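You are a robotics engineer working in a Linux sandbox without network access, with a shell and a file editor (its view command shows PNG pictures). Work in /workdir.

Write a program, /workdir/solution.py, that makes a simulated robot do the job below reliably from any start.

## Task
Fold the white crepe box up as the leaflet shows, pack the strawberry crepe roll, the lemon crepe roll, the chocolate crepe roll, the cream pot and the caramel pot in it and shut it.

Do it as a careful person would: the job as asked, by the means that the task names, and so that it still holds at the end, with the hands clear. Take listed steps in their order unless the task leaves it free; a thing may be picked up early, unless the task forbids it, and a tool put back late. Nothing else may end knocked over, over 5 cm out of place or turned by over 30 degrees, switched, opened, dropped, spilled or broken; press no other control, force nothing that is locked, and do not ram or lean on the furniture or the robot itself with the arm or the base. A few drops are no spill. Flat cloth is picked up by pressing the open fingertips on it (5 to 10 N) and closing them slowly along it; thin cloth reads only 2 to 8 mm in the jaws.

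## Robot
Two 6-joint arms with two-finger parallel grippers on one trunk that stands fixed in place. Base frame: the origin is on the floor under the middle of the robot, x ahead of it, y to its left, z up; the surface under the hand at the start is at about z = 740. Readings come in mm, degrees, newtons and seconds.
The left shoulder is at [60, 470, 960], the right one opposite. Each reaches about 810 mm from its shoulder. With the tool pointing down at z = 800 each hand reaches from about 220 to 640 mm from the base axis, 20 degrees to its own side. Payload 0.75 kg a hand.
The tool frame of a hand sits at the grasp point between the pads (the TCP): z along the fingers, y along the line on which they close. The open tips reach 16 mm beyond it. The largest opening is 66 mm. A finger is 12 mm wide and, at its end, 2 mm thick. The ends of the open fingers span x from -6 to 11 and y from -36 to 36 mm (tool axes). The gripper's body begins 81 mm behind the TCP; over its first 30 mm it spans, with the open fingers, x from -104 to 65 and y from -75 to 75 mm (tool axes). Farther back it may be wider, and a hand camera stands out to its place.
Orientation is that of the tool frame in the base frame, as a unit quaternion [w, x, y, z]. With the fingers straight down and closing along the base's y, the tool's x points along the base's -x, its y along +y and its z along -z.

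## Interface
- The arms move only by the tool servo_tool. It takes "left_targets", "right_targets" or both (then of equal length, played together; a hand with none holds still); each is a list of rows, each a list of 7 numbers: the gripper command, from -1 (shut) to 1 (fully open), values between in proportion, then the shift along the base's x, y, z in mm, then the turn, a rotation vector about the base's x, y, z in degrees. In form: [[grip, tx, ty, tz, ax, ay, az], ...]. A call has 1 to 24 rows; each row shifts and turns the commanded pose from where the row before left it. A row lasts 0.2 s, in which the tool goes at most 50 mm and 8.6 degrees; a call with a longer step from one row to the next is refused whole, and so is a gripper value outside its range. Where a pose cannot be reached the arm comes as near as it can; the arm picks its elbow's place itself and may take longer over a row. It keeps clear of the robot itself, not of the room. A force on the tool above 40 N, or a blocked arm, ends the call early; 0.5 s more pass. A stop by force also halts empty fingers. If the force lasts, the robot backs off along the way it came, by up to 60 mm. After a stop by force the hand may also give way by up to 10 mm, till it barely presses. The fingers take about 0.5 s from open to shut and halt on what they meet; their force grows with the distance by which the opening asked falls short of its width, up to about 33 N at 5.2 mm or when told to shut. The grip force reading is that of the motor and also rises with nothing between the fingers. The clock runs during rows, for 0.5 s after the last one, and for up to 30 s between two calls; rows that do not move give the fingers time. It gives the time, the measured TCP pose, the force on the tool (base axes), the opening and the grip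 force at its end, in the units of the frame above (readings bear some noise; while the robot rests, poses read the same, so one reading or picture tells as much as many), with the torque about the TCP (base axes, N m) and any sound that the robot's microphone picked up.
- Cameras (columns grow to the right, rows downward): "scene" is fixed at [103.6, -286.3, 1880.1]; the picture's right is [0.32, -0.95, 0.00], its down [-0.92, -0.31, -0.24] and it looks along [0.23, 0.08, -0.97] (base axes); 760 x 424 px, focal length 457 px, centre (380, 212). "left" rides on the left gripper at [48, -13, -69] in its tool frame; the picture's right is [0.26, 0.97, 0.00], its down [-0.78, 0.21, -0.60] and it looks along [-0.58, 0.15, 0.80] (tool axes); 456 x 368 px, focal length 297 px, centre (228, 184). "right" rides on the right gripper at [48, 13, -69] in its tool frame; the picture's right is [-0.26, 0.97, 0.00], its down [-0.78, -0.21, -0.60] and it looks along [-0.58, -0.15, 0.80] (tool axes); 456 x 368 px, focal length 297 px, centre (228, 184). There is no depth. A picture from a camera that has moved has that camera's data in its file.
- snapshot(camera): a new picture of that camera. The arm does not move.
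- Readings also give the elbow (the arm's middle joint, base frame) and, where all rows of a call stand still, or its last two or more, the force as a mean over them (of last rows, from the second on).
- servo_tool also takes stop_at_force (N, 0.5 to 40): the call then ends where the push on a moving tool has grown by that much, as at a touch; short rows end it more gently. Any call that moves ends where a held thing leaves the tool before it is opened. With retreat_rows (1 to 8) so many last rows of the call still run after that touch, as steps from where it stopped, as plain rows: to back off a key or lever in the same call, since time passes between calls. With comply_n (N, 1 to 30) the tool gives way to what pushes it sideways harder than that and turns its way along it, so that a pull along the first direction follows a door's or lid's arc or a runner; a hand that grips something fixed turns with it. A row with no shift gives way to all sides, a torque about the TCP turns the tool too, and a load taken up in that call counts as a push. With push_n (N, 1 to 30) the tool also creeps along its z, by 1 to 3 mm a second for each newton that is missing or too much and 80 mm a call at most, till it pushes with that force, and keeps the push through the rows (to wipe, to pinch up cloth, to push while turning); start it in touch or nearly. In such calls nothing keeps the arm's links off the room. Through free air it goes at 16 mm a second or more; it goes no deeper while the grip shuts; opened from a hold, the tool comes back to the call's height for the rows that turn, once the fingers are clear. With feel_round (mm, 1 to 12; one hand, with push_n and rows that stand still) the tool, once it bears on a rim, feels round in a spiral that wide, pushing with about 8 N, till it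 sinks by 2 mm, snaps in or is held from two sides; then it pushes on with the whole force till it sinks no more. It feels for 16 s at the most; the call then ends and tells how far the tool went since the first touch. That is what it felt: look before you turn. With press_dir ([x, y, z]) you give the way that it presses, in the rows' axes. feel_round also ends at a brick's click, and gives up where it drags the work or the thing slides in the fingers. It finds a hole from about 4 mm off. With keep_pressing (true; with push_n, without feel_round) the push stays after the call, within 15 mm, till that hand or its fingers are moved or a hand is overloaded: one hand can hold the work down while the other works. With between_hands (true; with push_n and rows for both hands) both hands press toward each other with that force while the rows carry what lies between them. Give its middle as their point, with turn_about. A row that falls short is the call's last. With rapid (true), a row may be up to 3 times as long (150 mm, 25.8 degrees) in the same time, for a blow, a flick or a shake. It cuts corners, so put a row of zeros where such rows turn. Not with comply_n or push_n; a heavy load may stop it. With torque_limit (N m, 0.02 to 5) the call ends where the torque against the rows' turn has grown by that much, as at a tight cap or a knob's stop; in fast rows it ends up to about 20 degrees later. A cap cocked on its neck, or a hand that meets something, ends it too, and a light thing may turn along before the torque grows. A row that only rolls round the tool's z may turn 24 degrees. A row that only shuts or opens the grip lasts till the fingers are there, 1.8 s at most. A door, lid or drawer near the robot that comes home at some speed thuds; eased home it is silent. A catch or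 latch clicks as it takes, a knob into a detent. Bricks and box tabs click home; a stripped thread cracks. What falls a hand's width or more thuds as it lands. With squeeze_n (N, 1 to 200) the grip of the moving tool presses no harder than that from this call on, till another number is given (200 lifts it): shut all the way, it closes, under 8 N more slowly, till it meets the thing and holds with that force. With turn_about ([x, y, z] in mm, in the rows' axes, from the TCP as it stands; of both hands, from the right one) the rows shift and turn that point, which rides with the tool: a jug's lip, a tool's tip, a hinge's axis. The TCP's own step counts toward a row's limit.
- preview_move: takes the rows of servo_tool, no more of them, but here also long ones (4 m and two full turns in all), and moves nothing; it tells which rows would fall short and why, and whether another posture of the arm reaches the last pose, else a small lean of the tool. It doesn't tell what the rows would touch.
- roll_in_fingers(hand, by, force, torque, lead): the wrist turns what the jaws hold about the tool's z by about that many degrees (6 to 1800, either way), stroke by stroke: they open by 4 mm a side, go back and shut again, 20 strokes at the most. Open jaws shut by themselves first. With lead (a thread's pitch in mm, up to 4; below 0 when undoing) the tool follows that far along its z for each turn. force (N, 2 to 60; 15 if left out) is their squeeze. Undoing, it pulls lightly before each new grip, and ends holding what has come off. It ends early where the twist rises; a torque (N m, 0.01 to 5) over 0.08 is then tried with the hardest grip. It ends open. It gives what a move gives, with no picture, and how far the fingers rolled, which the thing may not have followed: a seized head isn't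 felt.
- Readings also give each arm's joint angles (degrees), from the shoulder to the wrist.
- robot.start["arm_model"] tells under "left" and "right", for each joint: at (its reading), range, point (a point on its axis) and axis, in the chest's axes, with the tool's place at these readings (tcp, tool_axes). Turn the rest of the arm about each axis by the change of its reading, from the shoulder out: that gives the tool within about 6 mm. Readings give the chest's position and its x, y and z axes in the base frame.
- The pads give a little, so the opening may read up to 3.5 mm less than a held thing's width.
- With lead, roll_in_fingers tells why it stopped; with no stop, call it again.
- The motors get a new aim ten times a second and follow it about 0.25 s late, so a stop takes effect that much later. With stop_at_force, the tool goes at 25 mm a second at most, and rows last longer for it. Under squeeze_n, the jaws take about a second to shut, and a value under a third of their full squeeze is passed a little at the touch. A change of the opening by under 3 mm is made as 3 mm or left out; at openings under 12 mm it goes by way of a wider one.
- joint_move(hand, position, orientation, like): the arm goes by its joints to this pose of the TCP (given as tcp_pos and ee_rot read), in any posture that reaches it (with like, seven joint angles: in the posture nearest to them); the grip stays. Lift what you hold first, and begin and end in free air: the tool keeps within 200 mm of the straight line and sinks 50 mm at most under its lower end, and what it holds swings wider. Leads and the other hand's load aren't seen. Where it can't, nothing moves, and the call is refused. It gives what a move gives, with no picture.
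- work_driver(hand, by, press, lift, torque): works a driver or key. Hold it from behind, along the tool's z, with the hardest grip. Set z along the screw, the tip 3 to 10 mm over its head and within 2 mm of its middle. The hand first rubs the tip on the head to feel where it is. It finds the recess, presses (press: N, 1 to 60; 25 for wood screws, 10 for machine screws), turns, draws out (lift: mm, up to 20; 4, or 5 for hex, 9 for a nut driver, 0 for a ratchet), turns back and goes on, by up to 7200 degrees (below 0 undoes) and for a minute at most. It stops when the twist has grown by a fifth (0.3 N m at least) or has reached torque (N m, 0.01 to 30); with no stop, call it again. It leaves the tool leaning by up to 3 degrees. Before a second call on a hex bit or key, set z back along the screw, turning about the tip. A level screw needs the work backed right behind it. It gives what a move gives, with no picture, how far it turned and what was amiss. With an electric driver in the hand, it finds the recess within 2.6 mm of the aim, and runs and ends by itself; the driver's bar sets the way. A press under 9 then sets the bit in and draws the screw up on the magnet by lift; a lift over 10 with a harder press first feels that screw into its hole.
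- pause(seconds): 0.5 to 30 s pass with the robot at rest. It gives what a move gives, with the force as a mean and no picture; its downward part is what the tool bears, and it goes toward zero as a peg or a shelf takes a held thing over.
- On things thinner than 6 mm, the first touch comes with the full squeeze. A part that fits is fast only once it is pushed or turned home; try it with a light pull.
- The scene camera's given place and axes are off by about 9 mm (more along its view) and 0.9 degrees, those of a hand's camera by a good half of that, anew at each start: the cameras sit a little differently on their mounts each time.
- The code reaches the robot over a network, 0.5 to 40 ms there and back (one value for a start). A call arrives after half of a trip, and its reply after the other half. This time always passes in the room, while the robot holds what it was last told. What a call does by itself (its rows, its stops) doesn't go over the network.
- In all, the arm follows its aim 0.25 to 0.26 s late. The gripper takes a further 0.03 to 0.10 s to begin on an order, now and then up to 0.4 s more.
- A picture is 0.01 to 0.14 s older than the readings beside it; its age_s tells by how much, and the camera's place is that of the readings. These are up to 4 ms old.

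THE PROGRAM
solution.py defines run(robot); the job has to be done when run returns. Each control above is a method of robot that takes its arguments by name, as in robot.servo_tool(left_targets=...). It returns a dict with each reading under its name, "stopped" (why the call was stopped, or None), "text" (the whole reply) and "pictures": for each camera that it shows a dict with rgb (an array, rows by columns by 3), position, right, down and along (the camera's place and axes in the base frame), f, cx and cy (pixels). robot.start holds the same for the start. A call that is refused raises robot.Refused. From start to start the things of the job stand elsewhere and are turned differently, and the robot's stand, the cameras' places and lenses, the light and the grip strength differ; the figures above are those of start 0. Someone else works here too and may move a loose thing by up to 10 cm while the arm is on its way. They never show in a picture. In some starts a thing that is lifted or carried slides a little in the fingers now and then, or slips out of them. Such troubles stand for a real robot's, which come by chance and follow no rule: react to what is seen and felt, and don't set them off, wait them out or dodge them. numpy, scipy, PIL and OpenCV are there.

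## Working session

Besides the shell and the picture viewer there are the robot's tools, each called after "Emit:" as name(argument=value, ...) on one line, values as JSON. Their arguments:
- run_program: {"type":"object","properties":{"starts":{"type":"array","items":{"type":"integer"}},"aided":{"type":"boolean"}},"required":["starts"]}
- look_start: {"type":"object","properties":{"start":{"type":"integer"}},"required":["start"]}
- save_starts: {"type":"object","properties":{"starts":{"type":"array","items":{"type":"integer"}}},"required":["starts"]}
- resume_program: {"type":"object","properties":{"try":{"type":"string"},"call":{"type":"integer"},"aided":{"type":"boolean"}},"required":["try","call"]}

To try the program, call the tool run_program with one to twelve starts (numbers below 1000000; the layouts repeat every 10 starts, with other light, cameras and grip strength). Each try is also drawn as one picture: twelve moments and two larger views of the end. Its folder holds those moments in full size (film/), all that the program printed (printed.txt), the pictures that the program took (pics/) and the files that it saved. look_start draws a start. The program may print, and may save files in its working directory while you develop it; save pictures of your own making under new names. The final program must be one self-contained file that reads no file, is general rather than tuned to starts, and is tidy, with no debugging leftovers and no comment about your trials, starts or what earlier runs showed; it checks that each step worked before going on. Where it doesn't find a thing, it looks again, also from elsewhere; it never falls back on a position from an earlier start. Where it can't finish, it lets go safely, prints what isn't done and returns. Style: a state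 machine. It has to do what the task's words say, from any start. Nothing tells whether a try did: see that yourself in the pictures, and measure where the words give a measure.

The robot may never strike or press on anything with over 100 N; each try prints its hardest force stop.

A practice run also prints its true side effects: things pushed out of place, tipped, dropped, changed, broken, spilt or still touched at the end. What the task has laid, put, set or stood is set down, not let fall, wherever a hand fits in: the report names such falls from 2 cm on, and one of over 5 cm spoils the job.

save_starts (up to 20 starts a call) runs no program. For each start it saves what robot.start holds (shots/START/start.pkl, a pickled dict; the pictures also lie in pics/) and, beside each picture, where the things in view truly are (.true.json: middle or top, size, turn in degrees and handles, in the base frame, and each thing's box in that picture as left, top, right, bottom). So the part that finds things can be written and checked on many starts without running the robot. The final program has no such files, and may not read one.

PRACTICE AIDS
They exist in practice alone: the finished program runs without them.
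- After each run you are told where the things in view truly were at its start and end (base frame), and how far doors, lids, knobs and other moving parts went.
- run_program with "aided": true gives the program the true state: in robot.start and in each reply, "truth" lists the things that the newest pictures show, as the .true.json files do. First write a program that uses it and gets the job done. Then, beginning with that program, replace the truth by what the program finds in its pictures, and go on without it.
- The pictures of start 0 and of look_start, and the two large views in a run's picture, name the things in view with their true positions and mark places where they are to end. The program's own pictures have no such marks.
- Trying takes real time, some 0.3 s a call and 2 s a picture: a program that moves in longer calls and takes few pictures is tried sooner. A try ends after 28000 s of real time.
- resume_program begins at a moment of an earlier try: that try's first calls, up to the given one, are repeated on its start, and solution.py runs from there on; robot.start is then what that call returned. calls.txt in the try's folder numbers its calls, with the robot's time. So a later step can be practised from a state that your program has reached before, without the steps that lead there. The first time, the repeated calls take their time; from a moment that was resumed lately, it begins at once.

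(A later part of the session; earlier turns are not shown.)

```bash
cd /workdir; cat src/c_box.py src/d_sight.py
```

```text
# --------------------------------------------------------------------------------------- box

CARD = 3.2          # thickness of the card
NEAR, FAR = -1, 1   # the box's two sides, as the robot sees them

# Lightness and warmth, beyond the table's, of level card, upright card and cut edges, and what a crease takes off.
LIT, SHADE, CUT, SCORE = vec(.5, .24), vec(.08, .33), vec(-.3, .75), vec(.11, 0)


def both_halves(half):
    return half + [(-x, y) for x, y in reversed(half)]


class Panel:
    """One flat part of the blank.  The blank's x runs across it, its y toward the front wall."""

    def __init__(self, parent, hinge, outward, outline):
        self.parent = parent
        self.hinge, self.outward = vec(*hinge, 0), vec(*outward, 0)
        self.outline = np.array([(x, y, 0) for x, y in outline], float)
        self.solid = Solid([p + EZ * z for p in self.outline for z in (-CARD / 2, CARD / 2)])


def make_panels():
    panels = {
        'base': Panel(None, (0, 0), (0, 0), both_halves([(101.6, -106.5), (101.6, 106.5)])),
        'front': Panel('base', (0, 106.5), (0, 1), both_halves([(102.7, 106.5), (102.7, 159.7)])),
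        'rim': Panel('front', (0, 159.7), (0, 1), both_halves([(98.2, 159.7), (98.2, 166.3)])),
        'inner': Panel('rim', (0, 166.3), (0, 1), both_halves([(98, 166.3), (95.7, 216.6)])),
        'back': Panel('base', (0, -106.5), (0, -1), both_halves([(101.3, -106.5), (101.3, -159.8)])),
        'lid': Panel('back', (0, -159.8), (0, -1), both_halves([(97.2, -159.8), (97.2, -362.6)])),
        'flap': Panel('lid', (0, -362.6), (0, -1), both_halves([(92, -362.6), (80.5, -407)]))}
    ear = [(104.3, 103.1), (152.7, 103.1), (152.7, 142), (142.5, 162.2), (104.3, 162.2)]
    wing = [(97.2, 165.3), (105.6, 168), (112.2, 172), (119.8, 180), (125.6, 188), (132.4, 200),
            (140.6, 217), (140.6, 338), (97.2, 355.5)]
    for s in (NEAR, FAR):
        panels['side', s] = Panel('base', (101.6 * s, 0), (s, 0), [
            (x * s, y) for x, y in ((101.6, -103.1), (154.5, -103.1), (154.5, 103.1), (101.6, 103.1))])
        for name, end in (('front ear', 1), ('back ear', -1)):
            panels[name, s] = Panel(('side', s), (128.5 * s, 103.1 * end), (0, end),
                                    [(x * s, y * end) for x, y in ear])
        panels['wing', s] = Panel('lid', (97.2 * s, -260), (s, 0), [(x * s, -y) for x, y in wing])
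    return panels


PANELS = make_panels()
NAMES = list(PANELS)
INDEX = {name: i for i, name in enumerate(NAMES)}
WIDTH = {'side': 52.9, 'wing': 43.4, 'flap': 44.4, 'inner': 50.3}


def lineage(name):
    return [] if name is None else [name] + lineage(PANELS[name].parent)


# CARRIES[i, j]: turning panel i about its hinge moves panel j.
CARRIES = np.array([[a in lineage(b) for b in NAMES] for a in NAMES])


def carried(names):
    """Which panels these creases move."""
    return CARRIES[[INDEX[name] for name in names]].any(0)


SLOT_MIDDLE, SLOT_HALF = vec(56, 99.6), vec(18, 2.1)
LINE = 1.7          # half the width of the line that marks a crease


def trace_blank(step=7.0):
    """The panels' bounding planes, each with whether it is creased, and points along all edges and lines."""
    planes, lines = [], []
    for name, panel in PANELS.items():
        own = [(0, 0, s, -CARD / 2, 0) for s in (1, -1)]
        for a, b in zip(panel.outline, np.roll(panel.outline, -1, 0)):
            normal = unit(np.cross(b - a, EZ))
            normal *= np.sign(normal @ (a - panel.outline.mean(0)))
            creased = any(other.solid.distance((a + b) / 2 + normal / 2) < 0 for other in PANELS.values())
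            own.append((*normal, -normal @ a, creased))
            lines += [(name, a + shift, b + shift) for shift in (EZ * CARD / 2 - normal * LINE * creased, -EZ * CARD / 2)]
        planes.append(own + own[:1] * (11 - len(own)))
    for side, edge in product((NEAR, FAR), (-1, 1)):
        lines.append(('base', *(vec(*(SLOT_MIDDLE + SLOT_HALF * (end, edge)) * (side, 1), CARD / 2) for end in (-1, 1))))
    points = [(INDEX[name], a + (b - a) * (i + .5) / count, unit(b - a))
              for name, a, b in lines for count in [round(norm(b - a) / step)] for i in range(count)]
    return [np.array(planes, float).transpose(1, 0, 2)] + [np.array(column) for column in zip(*points)]


PLANES, EDGE_PANEL, EDGE_POINT, EDGE_TANGENT = trace_blank()
Hinge = namedtuple('Hinge', 'origin out up axis')
Hinge.__doc__ = """A crease: its middle, and its panel's direction and inner face's normal."""


class Box:
    """Where the box stands and how far each of its creases is folded."""

    def __init__(self, x=0.0, y=0.0, yaw=0.0):
        self.pose = vec(x, y, TABLE + CARD / 2, 0, 0, yaw)     # place, tilts about x and y, yaw
        self.angles = np.zeros(len(NAMES))

    def __getitem__(self, name):
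        return self.angles[INDEX[name]]

    def __setitem__(self, name, angle):
        self.angles[INDEX[name]] = angle

    def folded(self, angles):
        """A copy with some creases at other angles."""
        box = Box()
        box.pose, box.angles = self.pose.copy(), self.angles.copy()
        for name, angle in angles.items():
            box[name] = angle
        return box

    @property
    def axes(self):
        return turn([*self.pose[3:5], 0]) @ turn(self.pose[5] * EZ)

    def frames(self):
        """For each panel the (shift, rotation) that takes the flat blank's points to their places."""
        frames = {'base': (self.pose[:3].copy(), self.axes)}
        for name, panel in PANELS.items():
            if panel.parent:
                shift, R = frames[panel.parent]
                own = R @ turn(np.cross(panel.outward, EZ) * self[name])
                frames[name] = (shift + (R - own) @ panel.hinge, own)
        return frames

    def point(self, name, x, y, z=0.0):
        """Where a point of the flat blank is, z over the middle of this panel's card."""
        shift, R = self.frames()[name]
        return shift + R @ vec(x, y, z)

    def at(self, x, y, height=0.0):
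        """A place in the base's axes, at a height over the table."""
        return self.point('base', x, y, height - CARD / 2)

    def hinge(self, name, angle=None):
        shift, R = (self if angle is None else self.folded({name: angle})).frames()[name]
        out, up = R @ PANELS[name].outward, R[:, 2]
        return Hinge(shift + R @ PANELS[name].hinge, out, up, np.cross(out, up))

    def lip(self, name, angle):
        """The middle of the outer face's free edge, with the panel folded this far."""
        hinge = self.hinge(name, angle)
        return hinge.origin + hinge.out * WIDTH[name[0] if type(name) is tuple else name] - hinge.up * CARD / 2

    def solids(self):
        return [(PANELS[name].solid, *frame) for name, frame in self.frames().items()]

    def placing(self):
        """The frames as two arrays."""
        return [np.array(column) for column in zip(*self.frames().values())]

    def edges(self, which):
        """The places and directions of these edge points."""
        shifts, turns = (column[EDGE_PANEL[which]] for column in self.placing())
        return [shifts + np.einsum('nij,nj->ni', turns, EDGE_POINT[which]), np.einsum('nij,nj->ni', turns, EDGE_TANGENT[which])]

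    def tints(self, eye, rays):
        """How much lighter and warmer than the table it looks along each ray."""
        shifts, turns = self.placing()
        normals = np.einsum('pij,mpj->mpi', turns, PLANES[..., :3])
        heights = np.sum(normals * (eye - shifts), 2, keepdims=True) + PLANES[..., 3:4] + 1e-6
        nearness = (normals / -heights).astype(np.float32) @ rays.T.astype(np.float32)
        fronts = nearness + (heights < 0).astype(np.float32)
        enter, leave = fronts.min(0), (nearness - (heights > 0).astype(np.float32)).max(0)
        enter *= enter > np.maximum(leave, 0)
        each, panel = np.arange(len(rays)), enter.argmax(0)
        plane, met = fronts[:, panel, each].argmin(0), enter[panel, each]
        spot = np.einsum('ni,nij->nj', eye + rays / np.maximum(met, 1e-6)[:, None] - shifts[panel], turns[panel])
        own = PLANES[:, panel]
        line = (plane == 0) & np.any(own[..., 4] * (np.sum(own[..., :3] * spot, 2) + own[..., 3] > -LINE), 0)
        tints = SHADE + np.clip(normals[plane, panel, 2:], 0, 1) * (LIT - SHADE) - line[:, None] * SCORE
        tints[(plane > 1) & (own[plane, each, 4] == 0)] = CUT
        slot = np.all(np.abs(np.column_stack([np.abs(spot[:, 0]), spot[:, 1]]) - SLOT_MIDDLE) < SLOT_HALF, 1)
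        return tints * ((met > 0) & ~slot)[:, None]
# ------------------------------------------------------------------------------------- sight

def sample(image, places):
    """The image's values at an array of (column, row) places."""
    if not places.size:
        return np.zeros(places.shape[:-1] + image.shape[2:])
    flat = places.reshape(-1, places.shape[-2], 2).astype(np.float32)
    values = cv2.remap(image, flat[..., 0], flat[..., 1], cv2.INTER_LINEAR, borderMode=cv2.BORDER_REPLICATE)
    return values.reshape(places.shape[:-1] + image.shape[2:])


def hidden(solids, eye, points, margin=0.0):
    """Which points the solids hide from the eye."""
    covered = np.zeros(len(points), bool)
    for solid, origin, axes in solids:
        covered |= solid.hides((eye - origin) @ axes, (points - origin) @ axes, margin)
    return covered


def tint_image(rgb):
    """A picture's lightness and warmth."""
    rgb = rgb.astype(np.float32) + 25
    return np.dstack([np.log(rgb.mean(2)), 3 * cv2.GaussianBlur(np.log(rgb[..., 0] / rgb[..., 2]), (0, 0), .7)])


Outline = namedtuple('Outline', 'which points pixels across contrast')
Outline.__doc__ = """Edge points in a view: indices, places, pixels, normals and the change of tint across each."""


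class View:
    """One picture, with what is known of its camera's pose."""

    def __init__(self, robot, camera, scene_error):
        self.rgb, self.focal, self.centre, place, axes = robot.picture(camera)
        self.tints = tint_image(self.rgb)
        self.size = vec(*self.rgb.shape[1::-1])
        self.arm = next((arm for arm in robot.arms if arm.name == camera), None)
        self.slack = np.zeros(6)        # what is left of the camera's error in this picture alone
        self.given, self.error = (place, axes), scene_error
        self.width = 1.0                # how far, in pixels, an edge's two sides lie from it
        if self.arm:
            self.read = self.arm.read.copy()
            p, R = self.arm.chain(self.read)[:2]
            self.given, self.error, self.width = (R.T @ (place - p), R.T @ axes), self.arm.mount, 1.7
        self.update()
        grid = np.dstack(np.meshgrid(*(np.arange(3, size + 3, 6) for size in self.size)))
        ends = self.eye + 4000 * self.rays(grid.reshape(-1, 2))
        covered = hidden(sum((arm.solids() for arm in robot.arms if arm is not self.arm), STAND), self.eye, ends, 9)
        if self.arm:
            covered |= hidden(self.arm.solids()[len(BODY):-2], self.eye, ends, 3.5)
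        self.clear = ~covered.reshape(grid.shape[:2])

    def update(self):
        """Work out the camera's pose, and how each unknown moves it: as (values, points, axes, slides)."""
        place, axes = self.given[0] + self.error[:3], turn(self.error[3:]) @ self.given[1]
        self.motions, R = [], np.eye(3)
        slides = np.arange(6) < 3
        if self.arm:
            p, R, points, directions = self.arm.chain(self.read + self.arm.offset)
            place, axes = p + R @ place, R @ axes
            self.motions.append((self.arm.offset, points, directions, np.zeros(6, bool)))
        self.eye, self.axes = place + self.slack[:3], turn(self.slack[3:]) @ axes
        self.motions += [(values, np.tile(self.eye, (6, 1)), np.vstack([frame.T, frame.T]), slides)
                         for values, frame in ((self.error, R), (self.slack, np.eye(3)))]

    def project(self, points):
        local = (points - self.eye) @ self.axes
        return local[..., :2] / np.maximum(local[..., 2:], 5) * self.focal + self.centre

    def rays(self, pixels):
        return np.concatenate([(pixels - self.centre) / self.focal, np.ones_like(pixels[..., :1])], -1) @ self.axes.T

    def ground(self, pixels, height):
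        """The points at a height that these pixels show."""
        rays = self.rays(pixels)
        return self.eye + rays * (height - self.eye[2]) / rays[..., 2:]

    def shows(self, pixels):
        """Which of these pixels lie in the picture and not on the robot."""
        cells = (pixels.clip(0, self.size - 1) / 6).astype(int)
        return np.all((pixels > 2) & (pixels < self.size - 3), -1) & self.clear[cells[..., 1], cells[..., 0]]

    def outline(self, box, panels=None, beyond=0):
        """The edges of the box that this view should show, and those so many pixels beyond its border."""
        which = np.arange(len(EDGE_PANEL)) if panels is None else np.nonzero(panels[EDGE_PANEL])[0]
        points, tangents = box.edges(which)
        pixels = self.project(points)
        keep = self.shows(pixels) | np.all(np.abs(pixels - self.size / 2) < self.size / 2 + beyond, 1) & (beyond > 0)
        keep &= (points - self.eye) @ self.axes[:, 2] > 25
        which, points, pixels = which[keep], points[keep], pixels[keep]
        along = self.project(points + tangents[keep]) - pixels
        across = along[:, ::-1] * vec(1, -1) / (np.linalg.norm(along, axis=1, keepdims=True) + 1e-9)
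        sides = box.tints(self.eye, self.rays(np.vstack([pixels - across * self.width / 2, pixels + across * self.width / 2])))
        contrast = sides[:len(which)] - sides[len(which):]
        keep = np.linalg.norm(contrast, axis=1) > (.1 if self.arm else .15)
        return Outline(*(column[keep] for column in (which, points, pixels, across, contrast)))

    def steps(self, outline, pixels):
        """How much the tint changes, in the way that it should, if the edges lie at these pixels."""
        side = outline.across * self.width
        change = sample(self.tints, pixels - side) - sample(self.tints, pixels + side)
        return np.sum(change * outline.contrast, -1) / np.linalg.norm(outline.contrast, axis=1)

    def match(self, box, span, panels=None):
        """Look for the box's edges within span pixels: indices, found pixels, normals and weights."""
        outline = self.outline(box, panels)
        offsets = np.linspace(-span, span, 25)
        steps = self.steps(outline, outline.pixels + outline.across * offsets[:, None, None])
        best = (np.minimum(steps, .25 + .2 * steps) * (1 - .4 * (offsets[:, None] / span) ** 2)).argmax(0)
        weights = np.clip(steps.max(0) / .25, 0, 1) ** 2 * (best > 0) * (best < len(offsets) - 1)
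        return outline.which, outline.pixels + outline.across * offsets[best, None], outline.across, weights

    def support(self, box, panels=None, span=1.0):
        """For each edge point in view, how far the picture bears it out (0 to 1), and how much that counts."""
        outline = self.outline(box, panels)
        expected = np.minimum(np.linalg.norm(outline.contrast, axis=1), .45)
        offsets = np.linspace(-span, span, 5)[:, None, None] * self.width
        steps = self.steps(outline, outline.pixels + outline.across * offsets).max(0)
        return np.clip(2 * steps / expected, 0, 1), expected / .45

    def agreement(self, box, panels=None):
        """How well the picture bears the box out, from 0 to 1."""
        support, weights = self.support(box, panels)
        return support @ weights / (weights.sum() + 2)


def box_motions(box):
    """How the box's pose and its creases move its points, as in View.motions."""
    frames = box.frames()
    hinges = [(shift + R @ PANELS[name].hinge, R @ np.cross(PANELS[name].outward, EZ))
              for name, (shift, R) in ((name, frames[name]) for name in NAMES)]
    return [(box.pose, np.tile(box.pose[:3], (6, 1)), np.vstack([np.eye(3)] * 2), np.arange(6) < 3),
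            (box.angles, *map(np.array, zip(*hinges)), np.zeros(len(NAMES), bool))]


def fit(views, box, unknowns, spans=(8, 5, 3, 2.5), panels=None):
    """Adjust the unknowns, each (array, expected values, spreads), till the box's edges fit the views."""
    ends = np.cumsum([len(values) for values, _, _ in unknowns])
    columns = {id(values): slice(end - len(values), end) for (values, _, _), end in zip(unknowns, ends)}
    expected = np.concatenate([np.broadcast_to(mean, len(values)) for values, mean, _ in unknowns])
    firmness = np.concatenate([np.broadcast_to(spread, len(values)) for values, _, spread in unknowns]) ** -2.0
    for span in spans:
        matches = [view.match(box, span if view.arm else max(2, span / 2), panels) for view in views]
        for _ in range(2):
            normal = np.diag(firmness)
            slope = firmness * (np.concatenate([values for values, _, _ in unknowns]) - expected)
            own_motions = box_motions(box)
            for view, (which, found, across, trust) in zip(views, matches):
                points = box.edges(which)[0]
                local = (points - view.eye) @ view.axes
                misses = np.sum((view.project(points) - found) * across, 1)
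                pull = np.column_stack([across, -np.sum(across * local[:, :2], 1) / local[:, 2]])
                pull = pull * view.focal / local[:, 2:] @ view.axes.T
                rates = np.zeros((len(which), ends[-1]))
                for sign, motions in ((-1, view.motions), (1, own_motions)):
                    for values, origins, axes, slides in motions:
                        if id(values) in columns:
                            spin = np.cross(points, pull) @ axes.T - pull @ np.cross(axes, origins).T
                            rate = np.where(slides, pull @ axes.T, np.radians(spin))
                            if values is box.angles:
                                rate *= CARRIES[:, EDGE_PANEL[which]].T
                            rates[:, columns[id(values)]] = sign * rate
                weights = .5 * trust / view.width ** 2 / (1 + (misses / max(.7, span / 4)) ** 2)
                normal += rates.T @ (rates * weights[:, None])
                slope += rates.T @ (misses * weights)
            step = np.linalg.solve(normal, slope)
            for values, _, _ in unknowns:
                values -= step[columns[id(values)]]
            for view in views:
                view.update()


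def blurred(view, blur):
    """The same view, made to show its edges from farther off."""
    soft = copy(view)
    soft.tints = cv2.GaussianBlur(view.tints, (0, 0), blur)
    return soft


def thinned(outline, most=130):
    return Outline(*(column[np.linspace(0, len(column) - 1, min(most, len(column))).astype(int)] for column in outline))


def search(view, box, yaws, reach, step, panels=None):
    """The best yaw and place, within reach, for the box as it is folded."""
    soft, best = blurred(view, step / 6), (-np.inf, None)
    ticks = np.arange(-(reach // step), reach // step + 1) * step
    shifts = np.array([(x, y, 0) for x in ticks for y in ticks])
    for yaw in yaws:
        trial = box.folded({})
        trial.pose[5] = yaw
        outline = thinned(view.outline(trial, panels, 200 if reach > 50 else 0))
        pixels = view.project(outline.points + shifts[:, None])
        scores = np.sum(np.clip(soft.steps(outline, pixels) / .13, -.3, 1) * view.shows(pixels), 1) / (len(outline.which) + 5)
        if scores.max() > best[0]:
            trial.pose[:3] += shifts[scores.argmax()]
            best = (scores.max(), trial.pose)
    box.pose[:] = best[1]


def align(view, box, reach):
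    """Turn a hand's view, by its slack and within reach pixels, till the box's edges roughly fit."""
    soft = blurred(view, 2)
    shifts = np.array(list(product(range(-reach, reach + 1, 3), repeat=2)), float)
    start, best = view.axes.copy(), (-np.inf, view.slack[3:].copy())
    for roll in np.arange(-6, 6.1, 1.5):
        view.slack[3:] = start[:, 2] * roll
        view.update()
        outline = thinned(view.outline(box, beyond=reach))
        pixels = outline.pixels + shifts[:, None]
        scores = np.sum(np.clip(soft.steps(outline, pixels), -.06, .2) * view.shows(pixels), 1)
        scores *= 1 - .1 * np.sum(shifts ** 2, 1) / reach ** 2
        if scores.max() > best[0]:
            du, dv = np.degrees(shifts[scores.argmax()] / view.focal) * .85
            best = (scores.max(), start @ vec(dv, -du, roll))
    view.slack[3:] = best[1]
    view.update()
```

```bash
cd /workdir; cat src/e_goods.py src/f_cell.py
```

```text
# ------------------------------------------------------------------------------------- goods

TALL = 21.0         # the height of rolls and pots


class Item:
    """A roll or a pot: its size, its colour (ranges of hue, saturation and value) and where it lies."""

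    def __init__(self, name, length, width, hues, saturations, values=(.25, 9)):
        self.name, self.length, self.width = name, length, width
        self.colour = (hues, saturations, values)
        self.round = length == width
        self.place, self.yaw = None, 0.0
        self.berth = None       # its x, y and yaw in the box's axes, once it is packed

    def spine(self, place, yaw):
        """Points along its middle; it reaches half its width from them."""
        reach = (self.length - self.width) / 2
        return place + np.linspace(-reach, reach, 5)[:, None] * vec(cos(yaw), sin(yaw), 0)

    def template(self, yaw, step):
        """Weights that answer, on a chart, to its body, to the ring round it and to its ends."""
        ticks = np.arange(-(count := int((self.length / 2 + 16) / step)), count + 1) * step
        x, y = np.meshgrid(ticks, ticks, indexing='ij')
        along, across = np.abs(x * cos(yaw) + y * sin(yaw)), y * cos(yaw) - x * sin(yaw)
        outside = np.hypot(np.maximum(along - (self.length - self.width) / 2, 0), across) - self.width / 2 - 2
        body = np.clip(-outside / 8, 0, 1)
        ring = np.clip(1 - np.abs(outside - 7) / 7, 0, 1)
        ends = body * (along > self.length / 2 - 22)
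        return [(weights / weights.sum()).astype(np.float32) for weights in (body, ring, ends)]


def make_items():
    return [Item('strawberry crepe roll', 120, 32, (-20, 13), (.3, 1)),
            Item('lemon crepe roll', 120, 32, (41, 65), (.42, 1)),
            Item('chocolate crepe roll', 120, 32, (10, 33), (.25, 1), (.2, 1.15)),
            Item('cream pot', 43, 43, (195, 260), (.14, 1)),
            Item('caramel pot', 43, 43, (20, 39), (.62, 1), (.7, 9))]


PASTRY = ((24, 46), (.25, .72), (.55, 9))       # the colour of a roll's bare ends


class Chart:
    """A picture redrawn as a map of a level plane, its colours taken relative to the background's."""

    def __init__(self, view, middle, half, step):
        self.step = step
        x, y = np.meshgrid(*(np.arange(-size, size + 1, step) for size in half), indexing='ij')
        self.points = middle + np.dstack([x, y, np.zeros_like(x)])
        pixels = view.project(self.points)
        self.seen = view.shows(pixels) & ((self.points - view.eye) @ view.axes[:, 2] > 25)
        rgb = sample(cv2.GaussianBlur(view.rgb.astype(np.float32), (0, 0), 1.5 if view.arm else .5), pixels)
        self.rgb = rgb / (np.median(rgb[self.seen], 0) + 1 if self.seen.any() else np.float32(255))
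        self.hsv = cv2.cvtColor(self.rgb, cv2.COLOR_RGB2HSV)
        self.hsv[..., 0] = (self.hsv[..., 0] + 60) % 360 - 60

    def coloured(self, colour):
        low, high = np.transpose(colour)
        return np.all((self.hsv >= low) & (self.hsv <= high), -1) & self.seen

    def at(self, image, points):
        """The values, at these points, of an image that is laid out like the chart."""
        return sample(image.astype(np.float32), ((points - self.points[0, 0]) / self.step)[None, :, 1::-1])[0]

    def find(self, item, least):
        """Where the item lies, as (place, yaw), or None if it isn't on the chart."""
        own = self.coloured(item.colour)
        bare = own if item.round else self.coloured(PASTRY)
        whole = cv2.morphologyEx((own | bare).astype(np.float32), cv2.MORPH_CLOSE, np.ones((int(12 / self.step) | 1,) * 2))
        whole += .3 * ~self.seen

        def best(yaw):
            body, ring, ends = item.template(yaw, self.step)
            scores = cv2.filter2D(whole, -1, body - ring)
            for image, weights in ((own, body), (bare, ends)):
                scores *= np.minimum(cv2.filter2D(image.astype(np.float32), -1, weights, borderType=cv2.BORDER_CONSTANT) / .3, 1)
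            return scores.max(), yaw, np.unravel_index(scores.argmax(), scores.shape)

        score, yaw, cell = max(map(best, [0] if item.round else range(0, 180, 12)))
        if not item.round:
            score, yaw, cell = max(map(best, range(yaw - 8, yaw + 9, 2)))
        self.score = score
        return (self.points[cell].copy(), float(yaw)) if score > least else None

    def bare(self, seeds):
        """Where bare table is: the smooth grey stretches that these points lie on."""
        smooth = cv2.GaussianBlur(np.log(self.hsv[..., 2] + .15), (0, 0), 1.2)
        rough = np.hypot(cv2.Sobel(smooth, cv2.CV_32F, 1, 0), cv2.Sobel(smooth, cv2.CV_32F, 0, 1)) / 8 / self.step
        plain = (rough < .0065) & (self.hsv[..., 1] < .14) & (self.hsv[..., 2] > .42) & (self.hsv[..., 2] < 1.7) & self.seen
        plain = cv2.morphologyEx(plain.astype(np.uint8), cv2.MORPH_OPEN, np.ones((7, 7)))
        labels = cv2.connectedComponents(plain)[1]
        cells = np.round((seeds - self.points[0, 0])[:, :2] / self.step).astype(int).clip(0, np.array(plain.shape) - 1)
        return np.isin(labels, labels[tuple(cells.T)]) & (labels > 0)
# ---------------------------------------------------------------------------- the work place

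STILL = 0.01        # the spread of something that is taken as known


def leaning(arm, away, outward, closing):
    """Tool axes with the hand leaning away from the robot and out to its own side."""
    lean = vec(np.tan(np.radians(away)), np.tan(np.radians(outward)) * arm.side, 1)
    return tool_axes(-lean, closing)


def between(name, low, high):
    """Guesses at a crease's angle."""
    return [{name: angle} for angle in np.arange(low, high + .1, 2)]


class Cell:
    """The robot with what it knows of the box, and the moves that all steps share."""

    def __init__(self, link):
        self.robot = Robot(link)
        self.box = Box(400, 0)
        self.unsure = []        # lists of guesses at the creases' angles, for the next pictures to choose from
        self.scene_error = np.zeros(6)

    @property
    def left(self):
        return self.robot.left

    @property
    def right(self):
        return self.robot.right

    def view(self, camera):
        return View(self.robot, getattr(camera, 'name', camera), self.scene_error)

    def choose_rests(self):
        """Find for each arm the pose in which it hides least of the table from the scene camera."""
        eye = self.view('scene').eye
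        spots = np.array([(x, y, TABLE) for x in range(260, 720, 30) for y in range(-600, 601, 30)])
        weights = np.where((spots[:, 0] < 560) & (np.abs(spots[:, 1]) < 400), 3, 1)
        for arm in self.robot.arms:
            def cost(rest):
                return weights @ hidden(arm.solids(arm.reach(rest)), eye, spots, 9) + norm(rest.p - vec(400, 0, 850)) / 20

            turns = [turn(angle * arm.side * EZ) for angle in range(-90, 46, 15)]
            arm.rest = min((Way(arm.shoulder + R @ vec(radius, 0, height), R @ DOWN, OPEN)
                            for R in turns for radius, height in ((230, 60), (160, 20), (200, 150))), key=cost)

    def park(self, *arms):
        """Take the hands up and out of the scene camera's view."""
        away = {arm: arm.rest for arm in arms or self.robot.arms if norm(arm.aimed().p - arm.rest.p) > 15}
        if away:
            self.robot.swing(away)

    def find_blank(self):
        view, self.box = self.view('scene'), Box(430, 0)
        search(view, self.box, [*range(-48, 49, 3), *range(132, 229, 3)], 230, 9)
        fit([view], self.box, [self.free_pose(20)], (8, 5, 3))
        if view.agreement(self.box) < .6:
            raise Trouble('the flat box is not to be seen')
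        return view

    def free_pose(self, shift):
        """The box's pose on the table, as an unknown for a fit."""
        return self.box.pose, self.box.pose.copy(), vec(shift, shift, STILL, STILL, STILL, shift / 3)

    def calibrate(self, scene):
        """Learn the joints' and cameras' errors from pictures of the flat blank."""
        box, views = self.box, [scene]

        def adjust(spans):
            unknowns = [(box.pose, vec(0, 0, TABLE + CARD / 2, 0, 0, 0), vec(1e4, 1e4, STILL, STILL, STILL, 1e4)),
                        (self.scene_error, 0, vec(9, 9, 12, .8, .8, .8))]
            for arm in self.robot.arms:
                unknowns += [(arm.offset, 0, vec(1.2, .6, .6, 2.5, 2, 2.5)), (arm.mount, 0, vec(6, 6, 6, .45, .45, .45))]
            fit(views, box, unknowns + [(view.slack, 0, vec(.7, .7, .7, .15, .15, .15)) for view in views[1:]], spans)

        poses = ((370, 190, 980, 0, 0, 0), (400, 170, 880, 0, 0, 73), (330, 200, 850, 0, 45, 0), (450, 150, 850, -20, 25, 0),
                 (480, 250, 860, -40, 10, -90), (400, 250, 880, 0, 0, -90), (330, 250, 860, 40, 10, -90))
        for x, y, z, away, outward, roll in poses:
            self.robot.swing({arm: Way(vec(x, y * arm.side, z), leaning(arm, away, outward, turn(EZ * roll * arm.side) @ EY))
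                              for arm in self.robot.arms})
            self.robot.wait(.5)
            before = [arm.offset.copy() for arm in self.robot.arms]
            for arm in self.robot.arms:
                view = self.view(arm)
                align(view, box, 72 if len(views) < 3 else 45)
                fit([view], box, [(view.slack, 0, vec(10, 10, 10, 3, 3, 3))], (12, 8, 5, 3))
                if view.agreement(box) > .65:
                    views.append(view)
                    adjust((4, 3))
            for arm, offset in zip(self.robot.arms, before):
                arm.aim = arm.aim + arm.offset - offset
        return views

    def scan(self, views, guesses):
        """Fold the box as in the guess that the views bear out best."""
        def score(angles):
            supports = [view.support(self.box.folded(angles), carried(angles), 1.3) for view in views]
            return sum((support - .5) @ weights for support, weights in supports)

        self.box.angles[:] = self.box.folded(max(guesses, key=score)).angles

    def look(self, *arms):
        """Bring the box up to date from the scene camera and these hands' cameras.  Gives the scene view."""
        views = [self.view(camera) for camera in ('scene', *arms)]
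        self.update(views)
        return views[0]

    def locate(self, scene, panels):
        """Find the box by these panels, near where it was or else farther off."""
        box, before = self.box, self.box.pose.copy()
        for yaws, reach, step in ((np.arange(-4, 5, 2), 16, 4), (np.arange(-45, 46, 3), 140, 7)):
            search(scene, box, before[5] + yaws, reach, step, panels)
            fit([scene], box, [self.free_pose(8)], (6, 4), panels)
            if scene.agreement(box, panels) > .6:
                return
            box.pose[:] = before
        raise Trouble('the box is not to be seen')

    def update(self, views):
        """Fit the box to the views, of which the first is the scene camera's."""
        box, scene, unsure = self.box, views[0], self.unsure
        sure = ~carried(name for guesses in unsure for name in guesses[0])
        if len(scene.outline(box, sure).which) > 45 or len(views) == 1:
            self.locate(scene, sure)
        self.unsure = []
        spreads = np.where(np.abs(box.angles) > 1, 1.5, STILL)
        slack = [(view.slack, 0, vec(.5, .5, .5, .12, .12, .12) * (1 if view.arm else vec(3, 3, 3, .2, .2, .8))) for view in views]
        if views[1:]:
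            fit(views, box, [self.free_pose(5)] + slack, (8, 5), sure)
        for guesses in unsure:
            self.scan(views, guesses)
            spreads[[INDEX[name] for name in guesses[0]]] = 10 / len(guesses[0])
        fit(views, box, [self.free_pose(5), (box.angles, box.angles.copy(), spreads)] + slack * (len(views) > 1), (6, 4, 3))

    def rise(self, *arms, by=60, grip=None):
        self.robot.move({arm: Way(arm.aimed().p + EZ * by, arm.aimed().R, grip) for arm in arms})

    def drag(self, goal):
        """Slide the box to a pose, with a fingertip of each hand pressing on it."""
        robot, start = self.robot, self.box.pose.copy()
        spots = {self.left: [(x, 104.5, 57.5) for x in (0, -50, 50)] if self.box['front'] > 80 else
                 [(x, y, CARD) for y in (30, 65, -10) for x in (0, -45, 45)],
                 self.right: [(x, y, CARD) for y in (-260, -210, -310) for x in (0, 50, -50)]}

        def at(arm, spot, t, height, push=None):
            box = self.box.folded({})
            box.pose = start + (goal - start) * t
            return way(box.at(*spot[:2], spot[2] + height), leaning(arm, -5, 20, EY), grip=0, push=push)

        def unease(arm, spot):
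            ends = [at(arm, spot, t, height) for t in (0, 1) for height in (0, 90)]
            joints = [arm.reach(end) for end in ends]
            if any(q is None for q in joints):
                return np.inf
            return max(0, 45 - min(q[2] for q in joints)) + max(0, 310 - ends[0].p[0]) / 2

        spots = {arm: min(choices, key=lambda spot: unease(arm, spot)) for arm, choices in spots.items()}
        ways = lambda *args: {arm: at(arm, spot, *args) for arm, spot in spots.items()}
        robot.swing(ways(0, 90))
        self.look(self.left)
        start = self.box.pose.copy()
        robot.move(ways(0, 12))
        robot.settle(*spots, within=1.5)
        robot.move(ways(0, -2, -8 * EZ), speed=5)
        path = [ways(t, -2) for t in np.linspace(0, 1, 6)]
        pushes = {arm: 1.5 * unit(path[-1][arm].p - path[0][arm].p + 1e-6) - 8 * EZ for arm in spots}
        robot.move({arm: [step[arm]._replace(push=pushes[arm]) for step in path[1:]] for arm in spots}, speed=8)
        for _ in range(3):
            misses = {arm: (path[-1][arm].p - arm.pose().p) * vec(1, 1, 0) for arm in spots}
            self.note(self.left, [], 'drag %s' % np.round(list(misses.values()))[:, :2].ravel())
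            if max(map(norm, misses.values())) < 5:
                break
            robot.move({arm: Way(arm.aimed().p + .8 * misses[arm], arm.aimed().R, push=pushes[arm]) for arm in spots}, speed=4)
        miss = np.mean([path[-1][arm].p - arm.pose().p for arm in spots], 0)
        robot.move({arm: Way(arm.pose().p + EZ * 4, arm.aimed().R) for arm in spots}, speed=4)
        self.rise(*spots, by=90, grip=OPEN)
        self.box.pose = goal - np.r_[miss[:2], 0, 0, 0, 0]
        self.look(*spots)

    def let_go(self):
        """Open the hands and draw them back from wherever they are."""
        for arm in self.robot.arms:
            p, R = arm.pose()[:2]
            try:
                self.robot.move({arm: Way(p + EZ, R, min(OPEN, arm.opening + 16))}, hold=3, squeeze_n=200)
                if p[2] < TABLE + 200:
                    self.robot.move({arm: Way(p - 60 * R[:, 2], R)}, speed=12)
                    self.robot.move({arm: Way(p - 60 * R[:, 2] + 70 * EZ, R)})
            except Trouble:
                self.robot.play({arm: [(arm.aim + vec(0, -12, 0, 0, 0, 0), arm.grip, ZERO)]})

    def note(self, arm, name, tag):
        pass
```

```bash
cd /workdir; cat src/f_pack.py
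```

```text
# ----------------------------------------------------------------------------------- packing

PAD = TIP - vec(0, 0, 6)        # the point between the pads that is brought to an item's middle
GENTLE = 3.5                    # the squeeze for soft things
CLEAR_X = 480.0                 # up to here nothing tall stands on the table
WORK_POSES = {'far': (365, 140), 'near': (405, 125), 'front': (368, 0), 'lid': (400, -15)}

Grasp = namedtuple('Grasp', 'cost arm heading along across')
Grasp.__doc__ = """A way to hold an item: the hand's turn from the item's length, and its leans."""


def grasp_way(grasp, item, place, yaw):
    axes = turn(EZ * (yaw + grasp.heading)) @ turn(EY * grasp.along) @ turn(EX * grasp.across) @ DOWN
    return way(place + EZ * abs(grasp.across) / 4, axes, PAD, min(OPEN, item.width + 24))


def viewpoint(target):
    """The Way from which the hand's camera has a good view of what it is about to take."""
    return Way(target.p + target.R @ vec(40, 0, -105), target.R, OPEN)


def drawn_in(target):
    """The same Way, but no farther out than where the table is clear of tall things."""
    return target._replace(p=np.minimum(target.p, vec(CLEAR_X, np.inf, np.inf)))


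class Packer(Cell):
    """Finding, carrying and packing the rolls and pots."""

    def __init__(self, link):
        super().__init__(link)
        self.items = make_items()
        self.slots = {}
        self.setbacks = 0       # how often the present state has gone wrong
        self.chart = self.bare = self.overhead = self.clutter = None

    def sight(self, arm, item, middle, half=150, least=.42):
        """Look for an item round a place with a hand's camera."""
        return Chart(self.view(arm), middle, (half, half), 2).find(item, least)

    def stowed(self, item):
        """Where an item is that has been packed, and that the box's walls may hide."""
        return item.berth and (self.box.at(*item.berth[:2], CARD + 12), self.box.pose[5] + item.berth[2])

    def seek(self, item):
        """Look for an item with the hands' cameras, from over the box and from all along the table."""
        for x, y in (self.box.pose[:2], (420, 250), (420, -250), (350, 480), (350, -480), (560, 430), (560, -430)):
            arm = self.left if y > 0 else self.right
            self.robot.swing({arm: Way(vec(x - 110, y + 40 * arm.side, TABLE + 220), leaning(arm, 0, 10, EY), OPEN)})
            found = self.sight(arm, item, vec(min(x, 500), y, TABLE + 12), 260, .62)
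            self.park(arm)
            if found:
                return found
        raise Trouble(f'the {item.name} is not to be seen')

    def take_stock(self):
        """Find the box, the items, the bare table and what else stands on it."""
        self.park()
        self.overhead = self.look()
        chart = Chart(self.overhead, vec(490, 0, TABLE + 12), (300, 720), 3)
        for item in self.items:
            item.place, item.yaw = chart.find(item, .62) or self.stowed(item) or self.seek(item)
        self.chart = Chart(self.overhead, vec(540, 0, TABLE), (360, 720), 3)
        self.bare = self.chart.bare(np.array([(x, y, 0) for x in range(340, 560, 30) for y in range(-480, 481, 30)]))
        points = self.chart.points
        known = self.bare | (points[..., 0] < CLEAR_X + 60) | (self.off_blank(points, [self.box.pose]) < 20)
        for item in self.items:
            known |= self.off_item(points, item) < 25
        known = cv2.morphologyEx(known.astype(np.uint8), cv2.MORPH_CLOSE, np.ones((9, 9)))
        self.clutter = np.clip(1 - cv2.distanceTransform(known, cv2.DIST_L2, 3) * chart.step / 25, 0, 1)

    @staticmethod
    def off_blank(points, poses):
        """How far these points lie outside the flat blank at any of these poses."""
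        distances = []
        for pose in poses:
            local = (points - pose[:3]) @ turn(pose[5] * EZ)
            distances.append(np.maximum(np.abs(local[..., 0]) - 155, np.abs(local[..., 1] + 93.5) - 313.5))
        return np.min(distances, 0)

    @staticmethod
    def off_item(points, item):
        gaps = points[..., None, :2] - item.spine(item.place, item.yaw)[:, :2]
        return np.linalg.norm(gaps, axis=-1).min(-1) - item.width / 2

    def work_pose(self, name):
        return vec(*WORK_POSES[name], TABLE + CARD / 2, 0, 0, 0)

    def sweep(self, names):
        """The poses that the box passes on its way to these work poses."""
        stops = [self.box.pose] + [self.work_pose(name) for name in names]
        return [a + (b - a) * t for a, b in zip(stops, stops[1:]) for t in np.linspace(0, 1, 5)]

    def off_walls(self, points):
        """How far inside the box's walls these points are, at the least."""
        local = (points - self.box.pose[:3]) @ self.box.axes + 1.5 * EY
        return 98 - np.abs(local[:, :2]).max()

    def in_box(self, item):
        return self.box['front'] > 80 and self.off_walls(item.spine(item.place, item.yaw)) > item.width / 2 - 6

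    def obstacles(self, item):
        """Points on the tops of the box and of the other items."""
        points = [shift + np.linspace(a, b, 14) @ R.T for name, (shift, R) in self.box.frames().items()
                  for a, b in zip(PANELS[name].outline, np.roll(PANELS[name].outline, 1, 0))]
        ring = np.array([(cos(angle), sin(angle), 0) for angle in range(0, 360, 30)])
        for other in self.items:
            if other is not item:
                points += [point + 9 * EZ + ring * (other.width / 2 - 2) for point in other.spine(other.place, other.yaw)]
        points = np.vstack(points)
        return points[points[:, 2] > TABLE + 8]

    def crowding(self, arm, target, obstacles):
        """How near the hand comes to other things at a Way: 0 if they are far, infinite if it can't go there."""
        q = arm.reach(target)
        if q is None:
            return np.inf
        parts = arm.solids(q, target.grip)[:-2]
        gap = min(solid.distance((obstacles - origin) @ axes).min() for solid, origin, axes in parts)
        corners = np.vstack([origin + solid.corners @ axes.T for solid, origin, axes in parts[:len(BODY)]])
        if gap < 2 or corners[:, 2].min() < TABLE + 15:
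            return np.inf
        behind = self.overhead.ground(self.overhead.project(corners), TABLE)
        low = corners[:, 2] < TABLE + 220
        return max(0, 10 - gap) / 4 + max(0, 38 - q[2]) / 10 + (q[5] / 170) ** 2 + .7 * np.sum(self.chart.at(self.clutter, behind) * low)

    def grasps(self, item, skews, obstacles):
        """The ways to take an item where it lies, best first."""
        headings = [(heading, 0) for heading in range(0, 360, 20)] if item.round else [
            (flip + skew, skew) for flip in (0, 180) for skew in skews]
        found = []
        for arm in self.robot.arms:
            for (heading, skew), along, across in product(headings, range(-40, 41, 10), (0,) if item.round else (0, -10, 10)):
                grasp = Grasp((along / 25) ** 2 + (across / 10) ** 2 + (skew / 15) ** 2, arm, heading, along, across)
                target = grasp_way(grasp, item, item.place, item.yaw)
                if all(arm.reach(pose) is not None for pose in (target, viewpoint(target), drawn_in(viewpoint(target)))):
                    found.append(grasp._replace(cost=grasp.cost + self.crowding(arm, target, obstacles)))
        return sorted((grasp for grasp in found if grasp.cost < np.inf), key=lambda grasp: grasp.cost)

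    @staticmethod
    def route(start, end, obstacles):
        """Ways from one to the other that keep a held item just clear of what is below it."""
        bends = np.array([start.p, drawn_in(start).p, drawn_in(end).p, end.p])
        marks = np.r_[0, np.cumsum(np.linalg.norm(np.diff(bends, axis=0), axis=1) + 1e-3)]
        swing, path = turn_vector(end.R @ start.R.T), []
        for t in np.linspace(0, 1, int(marks[-1] / 40) + 3):
            p = vec(*(np.interp(t * marks[-1], marks, column) for column in bends.T))
            below = obstacles[np.linalg.norm(obstacles[:, :2] - p[:2], axis=1) < 140, 2]
            p[2] = start.p[2] + below.max(initial=TABLE + 8) + 12 - TABLE
            path.append(Way(p, turn(swing * t) @ start.R))
        return path

    def plan(self, item, goals, skews=(0,)):
        """The best grasp, and the turn of the hand's heading, for bringing an item to one of these (cost, place, yaw)."""
        obstacles, best = self.obstacles(item), (np.inf, None)
        for grasp in self.grasps(item, skews, obstacles)[:60]:
            start = grasp_way(grasp, item, item.place, item.yaw)
            for cost, place, yaw in goals:
                for heading in range(0, 360, 30 if item.round else 180):
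                    if grasp.cost + cost >= best[0]:
                        continue
                    end = grasp_way(grasp._replace(heading=heading), item, place, yaw)._replace(grip=item.width + 10)
                    total = grasp.cost + cost + self.crowding(grasp.arm, end, obstacles)
                    if total < best[0] and grasp.arm.follows([start, *self.route(start, end, obstacles), end]):
                        best = (total, (grasp, heading, place, yaw))
        return best[1]

    def pick(self, item, grasp):
        """Look at an item from near by and close the fingers on it."""
        robot, arm = self.robot, grasp.arm
        above = viewpoint(grasp_way(grasp, item, item.place, item.yaw))
        robot.swing({arm: drawn_in(above)})
        robot.move({arm: above})
        found = self.sight(arm, item, item.place)
        if not found or norm(found[0] - item.place) > 25 or abs(sin(found[1] - item.yaw)) > .25:
            raise Trouble(f'the {item.name} is no longer where it was')
        item.place, item.yaw = found[0], item.yaw + wrap(2 * (found[1] - item.yaw)) / 2
        target = grasp_way(grasp, item, item.place, item.yaw)
        robot.move({arm: target._replace(p=target.p - 32 * target.R[:, 2])})
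        robot.settle(arm, within=1.2)
        found = self.sight(arm, item, item.place, 90)
        self.note(arm, [], 'again %s' % (found and (found[0] - item.place, found[1] - item.yaw),))
        robot.move({arm: target}, speed=7)
        robot.settle(arm, within=1.5)
        self.note(arm, [], 'round %s %s' % (item.name, item.place))
        robot.set_grip(arm, 0, 6, squeeze_n=GENTLE)
        self.note(arm, [], 'held %s' % robot.link.last[robot.outer(arm.name) + '_grasp_force'])
        if not item.width - 9 < arm.opening < item.width + 9:
            raise Trouble(f'the fingers have missed the {item.name}')

    def carry(self, item, grasp, heading, place, yaw):
        """Take an item to a place and set it down there."""
        robot, arm = self.robot, grasp.arm
        item.berth = None
        self.pick(item, grasp)
        obstacles, held = self.obstacles(item), arm.opening
        end = grasp_way(grasp._replace(heading=heading), item, place + 1.5 * EZ, yaw)._replace(grip=None)
        path = self.route(arm.aimed(), end, obstacles)
        robot.move({arm: path[0]}, speed=10, holding=True)
        robot.move({arm: path[1:]}, speed=20, holding=True)
        found = self.sight(arm, item, arm.place(PAD), 90)
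        self.note(arm, [], 'over %s' % (found and found[0] - arm.place(PAD),))
        if arm.opening < held - 6:
            raise Slipped(f'the {item.name} has left the fingers')
        robot.move({arm: end._replace(p=end.p + 26 * EZ)}, speed=12, holding=True)
        robot.settle(arm, within=1.2)
        robot.move({arm: end}, speed=6, holding=True)
        robot.set_grip(arm, held + 11, 3, squeeze_n=200)
        self.note(arm, [], 'set down')
        above = viewpoint(end)
        robot.move({arm: [end._replace(p=end.p + 70 * EZ), drawn_in(above._replace(p=above.p + 20 * EZ))]}, speed=18)
        found = self.sight(arm, item, place)
        self.note(arm, [], 'left %s' % (found and (found[0] - place, found[1] - yaw),))
        item.place, item.yaw = found or (place, yaw)
        if found and self.in_box(item):
            item.berth = (*((item.place - self.box.pose[:3]) @ self.box.axes)[:2], item.yaw - self.box.pose[5])

    def set_aside(self, item, poses):
        """Move an item to a bare spot within easy reach, out of the way of the box at these poses."""
        room = cv2.distanceTransform(self.bare.astype(np.uint8), cv2.DIST_L2, 3) * self.chart.step
        goals = []
        for x, y, yaw in product(range(300, 661, 20), range(-640, 641, 20), (0,) if item.round else (0, 30, 60, 90, 120, 150)):
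            place = vec(x, y, TABLE + 12)
            spine = item.spine(place, yaw)
            free = self.chart.at(room, spine).min() - item.width / 2
            if free > 6:
                free = min(free, self.off_blank(spine, poses).min() - item.width / 2 - 28)
            if free > 6:
                far = max(0, norm(place[:2] - vec(60, 470 * np.sign(y))) - 480)
                goals.append((norm(place - item.place) / 200 + far / 25 + max(0, 22 - free) / 6, place, yaw))
        plan = self.plan(item, sorted(goals, key=lambda goal: goal[0])[:25], (0, -15, 15, -30, 30))
        if not plan:
            raise Trouble(f'there is no way to move the {item.name} aside')
        self.carry(item, *plan)

    def clear_way(self, names):
        """Move aside what lies where the box is to be worked on."""
        for _ in range(2 * len(self.items)):
            self.take_stock()
            poses = self.sweep(names)
            room = {item: self.off_blank(item.spine(item.place, item.yaw), poses[1:]).min() - item.width / 2
                    for item in self.items if not self.in_box(item)}
            if min(room.values(), default=np.inf) > 20:
                return
            self.set_aside(min(room, key=room.get), poses)
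        raise Trouble('the table round the box does not get clear')

    def shift_box(self, name, within=14):
        """Have the box at one of its work poses, with a clear table round it."""
        goal, within = self.work_pose(name), max(9, within - 6 * self.setbacks)
        for _ in range(4):
            if norm(self.box.pose[:2] - goal[:2]) < within and abs(self.box.pose[5]) < min(within / 3, 5):
                return
            self.clear_way([name])
            self.drag(goal)
        raise Trouble('the box does not slide into place')

    def slot(self, item):
        """Places for an item in the box, as (cost, place, yaw): the rolls side by side, the pots in a row at their ends."""
        if not self.slots:
            side = np.sign(sum(other.place[1] for other in self.items if other.round)) or 1
            rows = [(x, -28 * side) for x in (50, 0, -50)] + [(x, 64 * side) for x in (31, -31)]
            self.slots = dict(zip(self.items, rows))
        packed, goals = [other for other in self.items if self.in_box(other)], []
        middle, axes = self.box.at(0, -1.5, CARD + 12), self.box.axes
        for x, y, yaw in product(range(-70, 71, 5), range(-70, 71, 5), (90,) if item.round else (90, 0)):
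            place, yaw = middle + axes @ vec(x, y, 0), self.box.pose[5] + yaw
            spine = item.spine(place, yaw)
            free = min([self.off_walls(spine)] + [self.off_item(spine, other).min() for other in packed]) - item.width / 2
            if free > 3:
                goals.append((norm(vec(x, y) - self.slots[item]) / 25 + max(0, 9 - free) / 4 + abs(cos(yaw)), place, yaw))
        return sorted(goals, key=lambda goal: goal[0])[:6]

    def pack(self, item):
        plan = self.plan(item, self.slot(item))
        if plan and plan[0].cost < 6:
            self.carry(item, *plan)
        else:
            self.set_aside(item, [self.box.pose])
```

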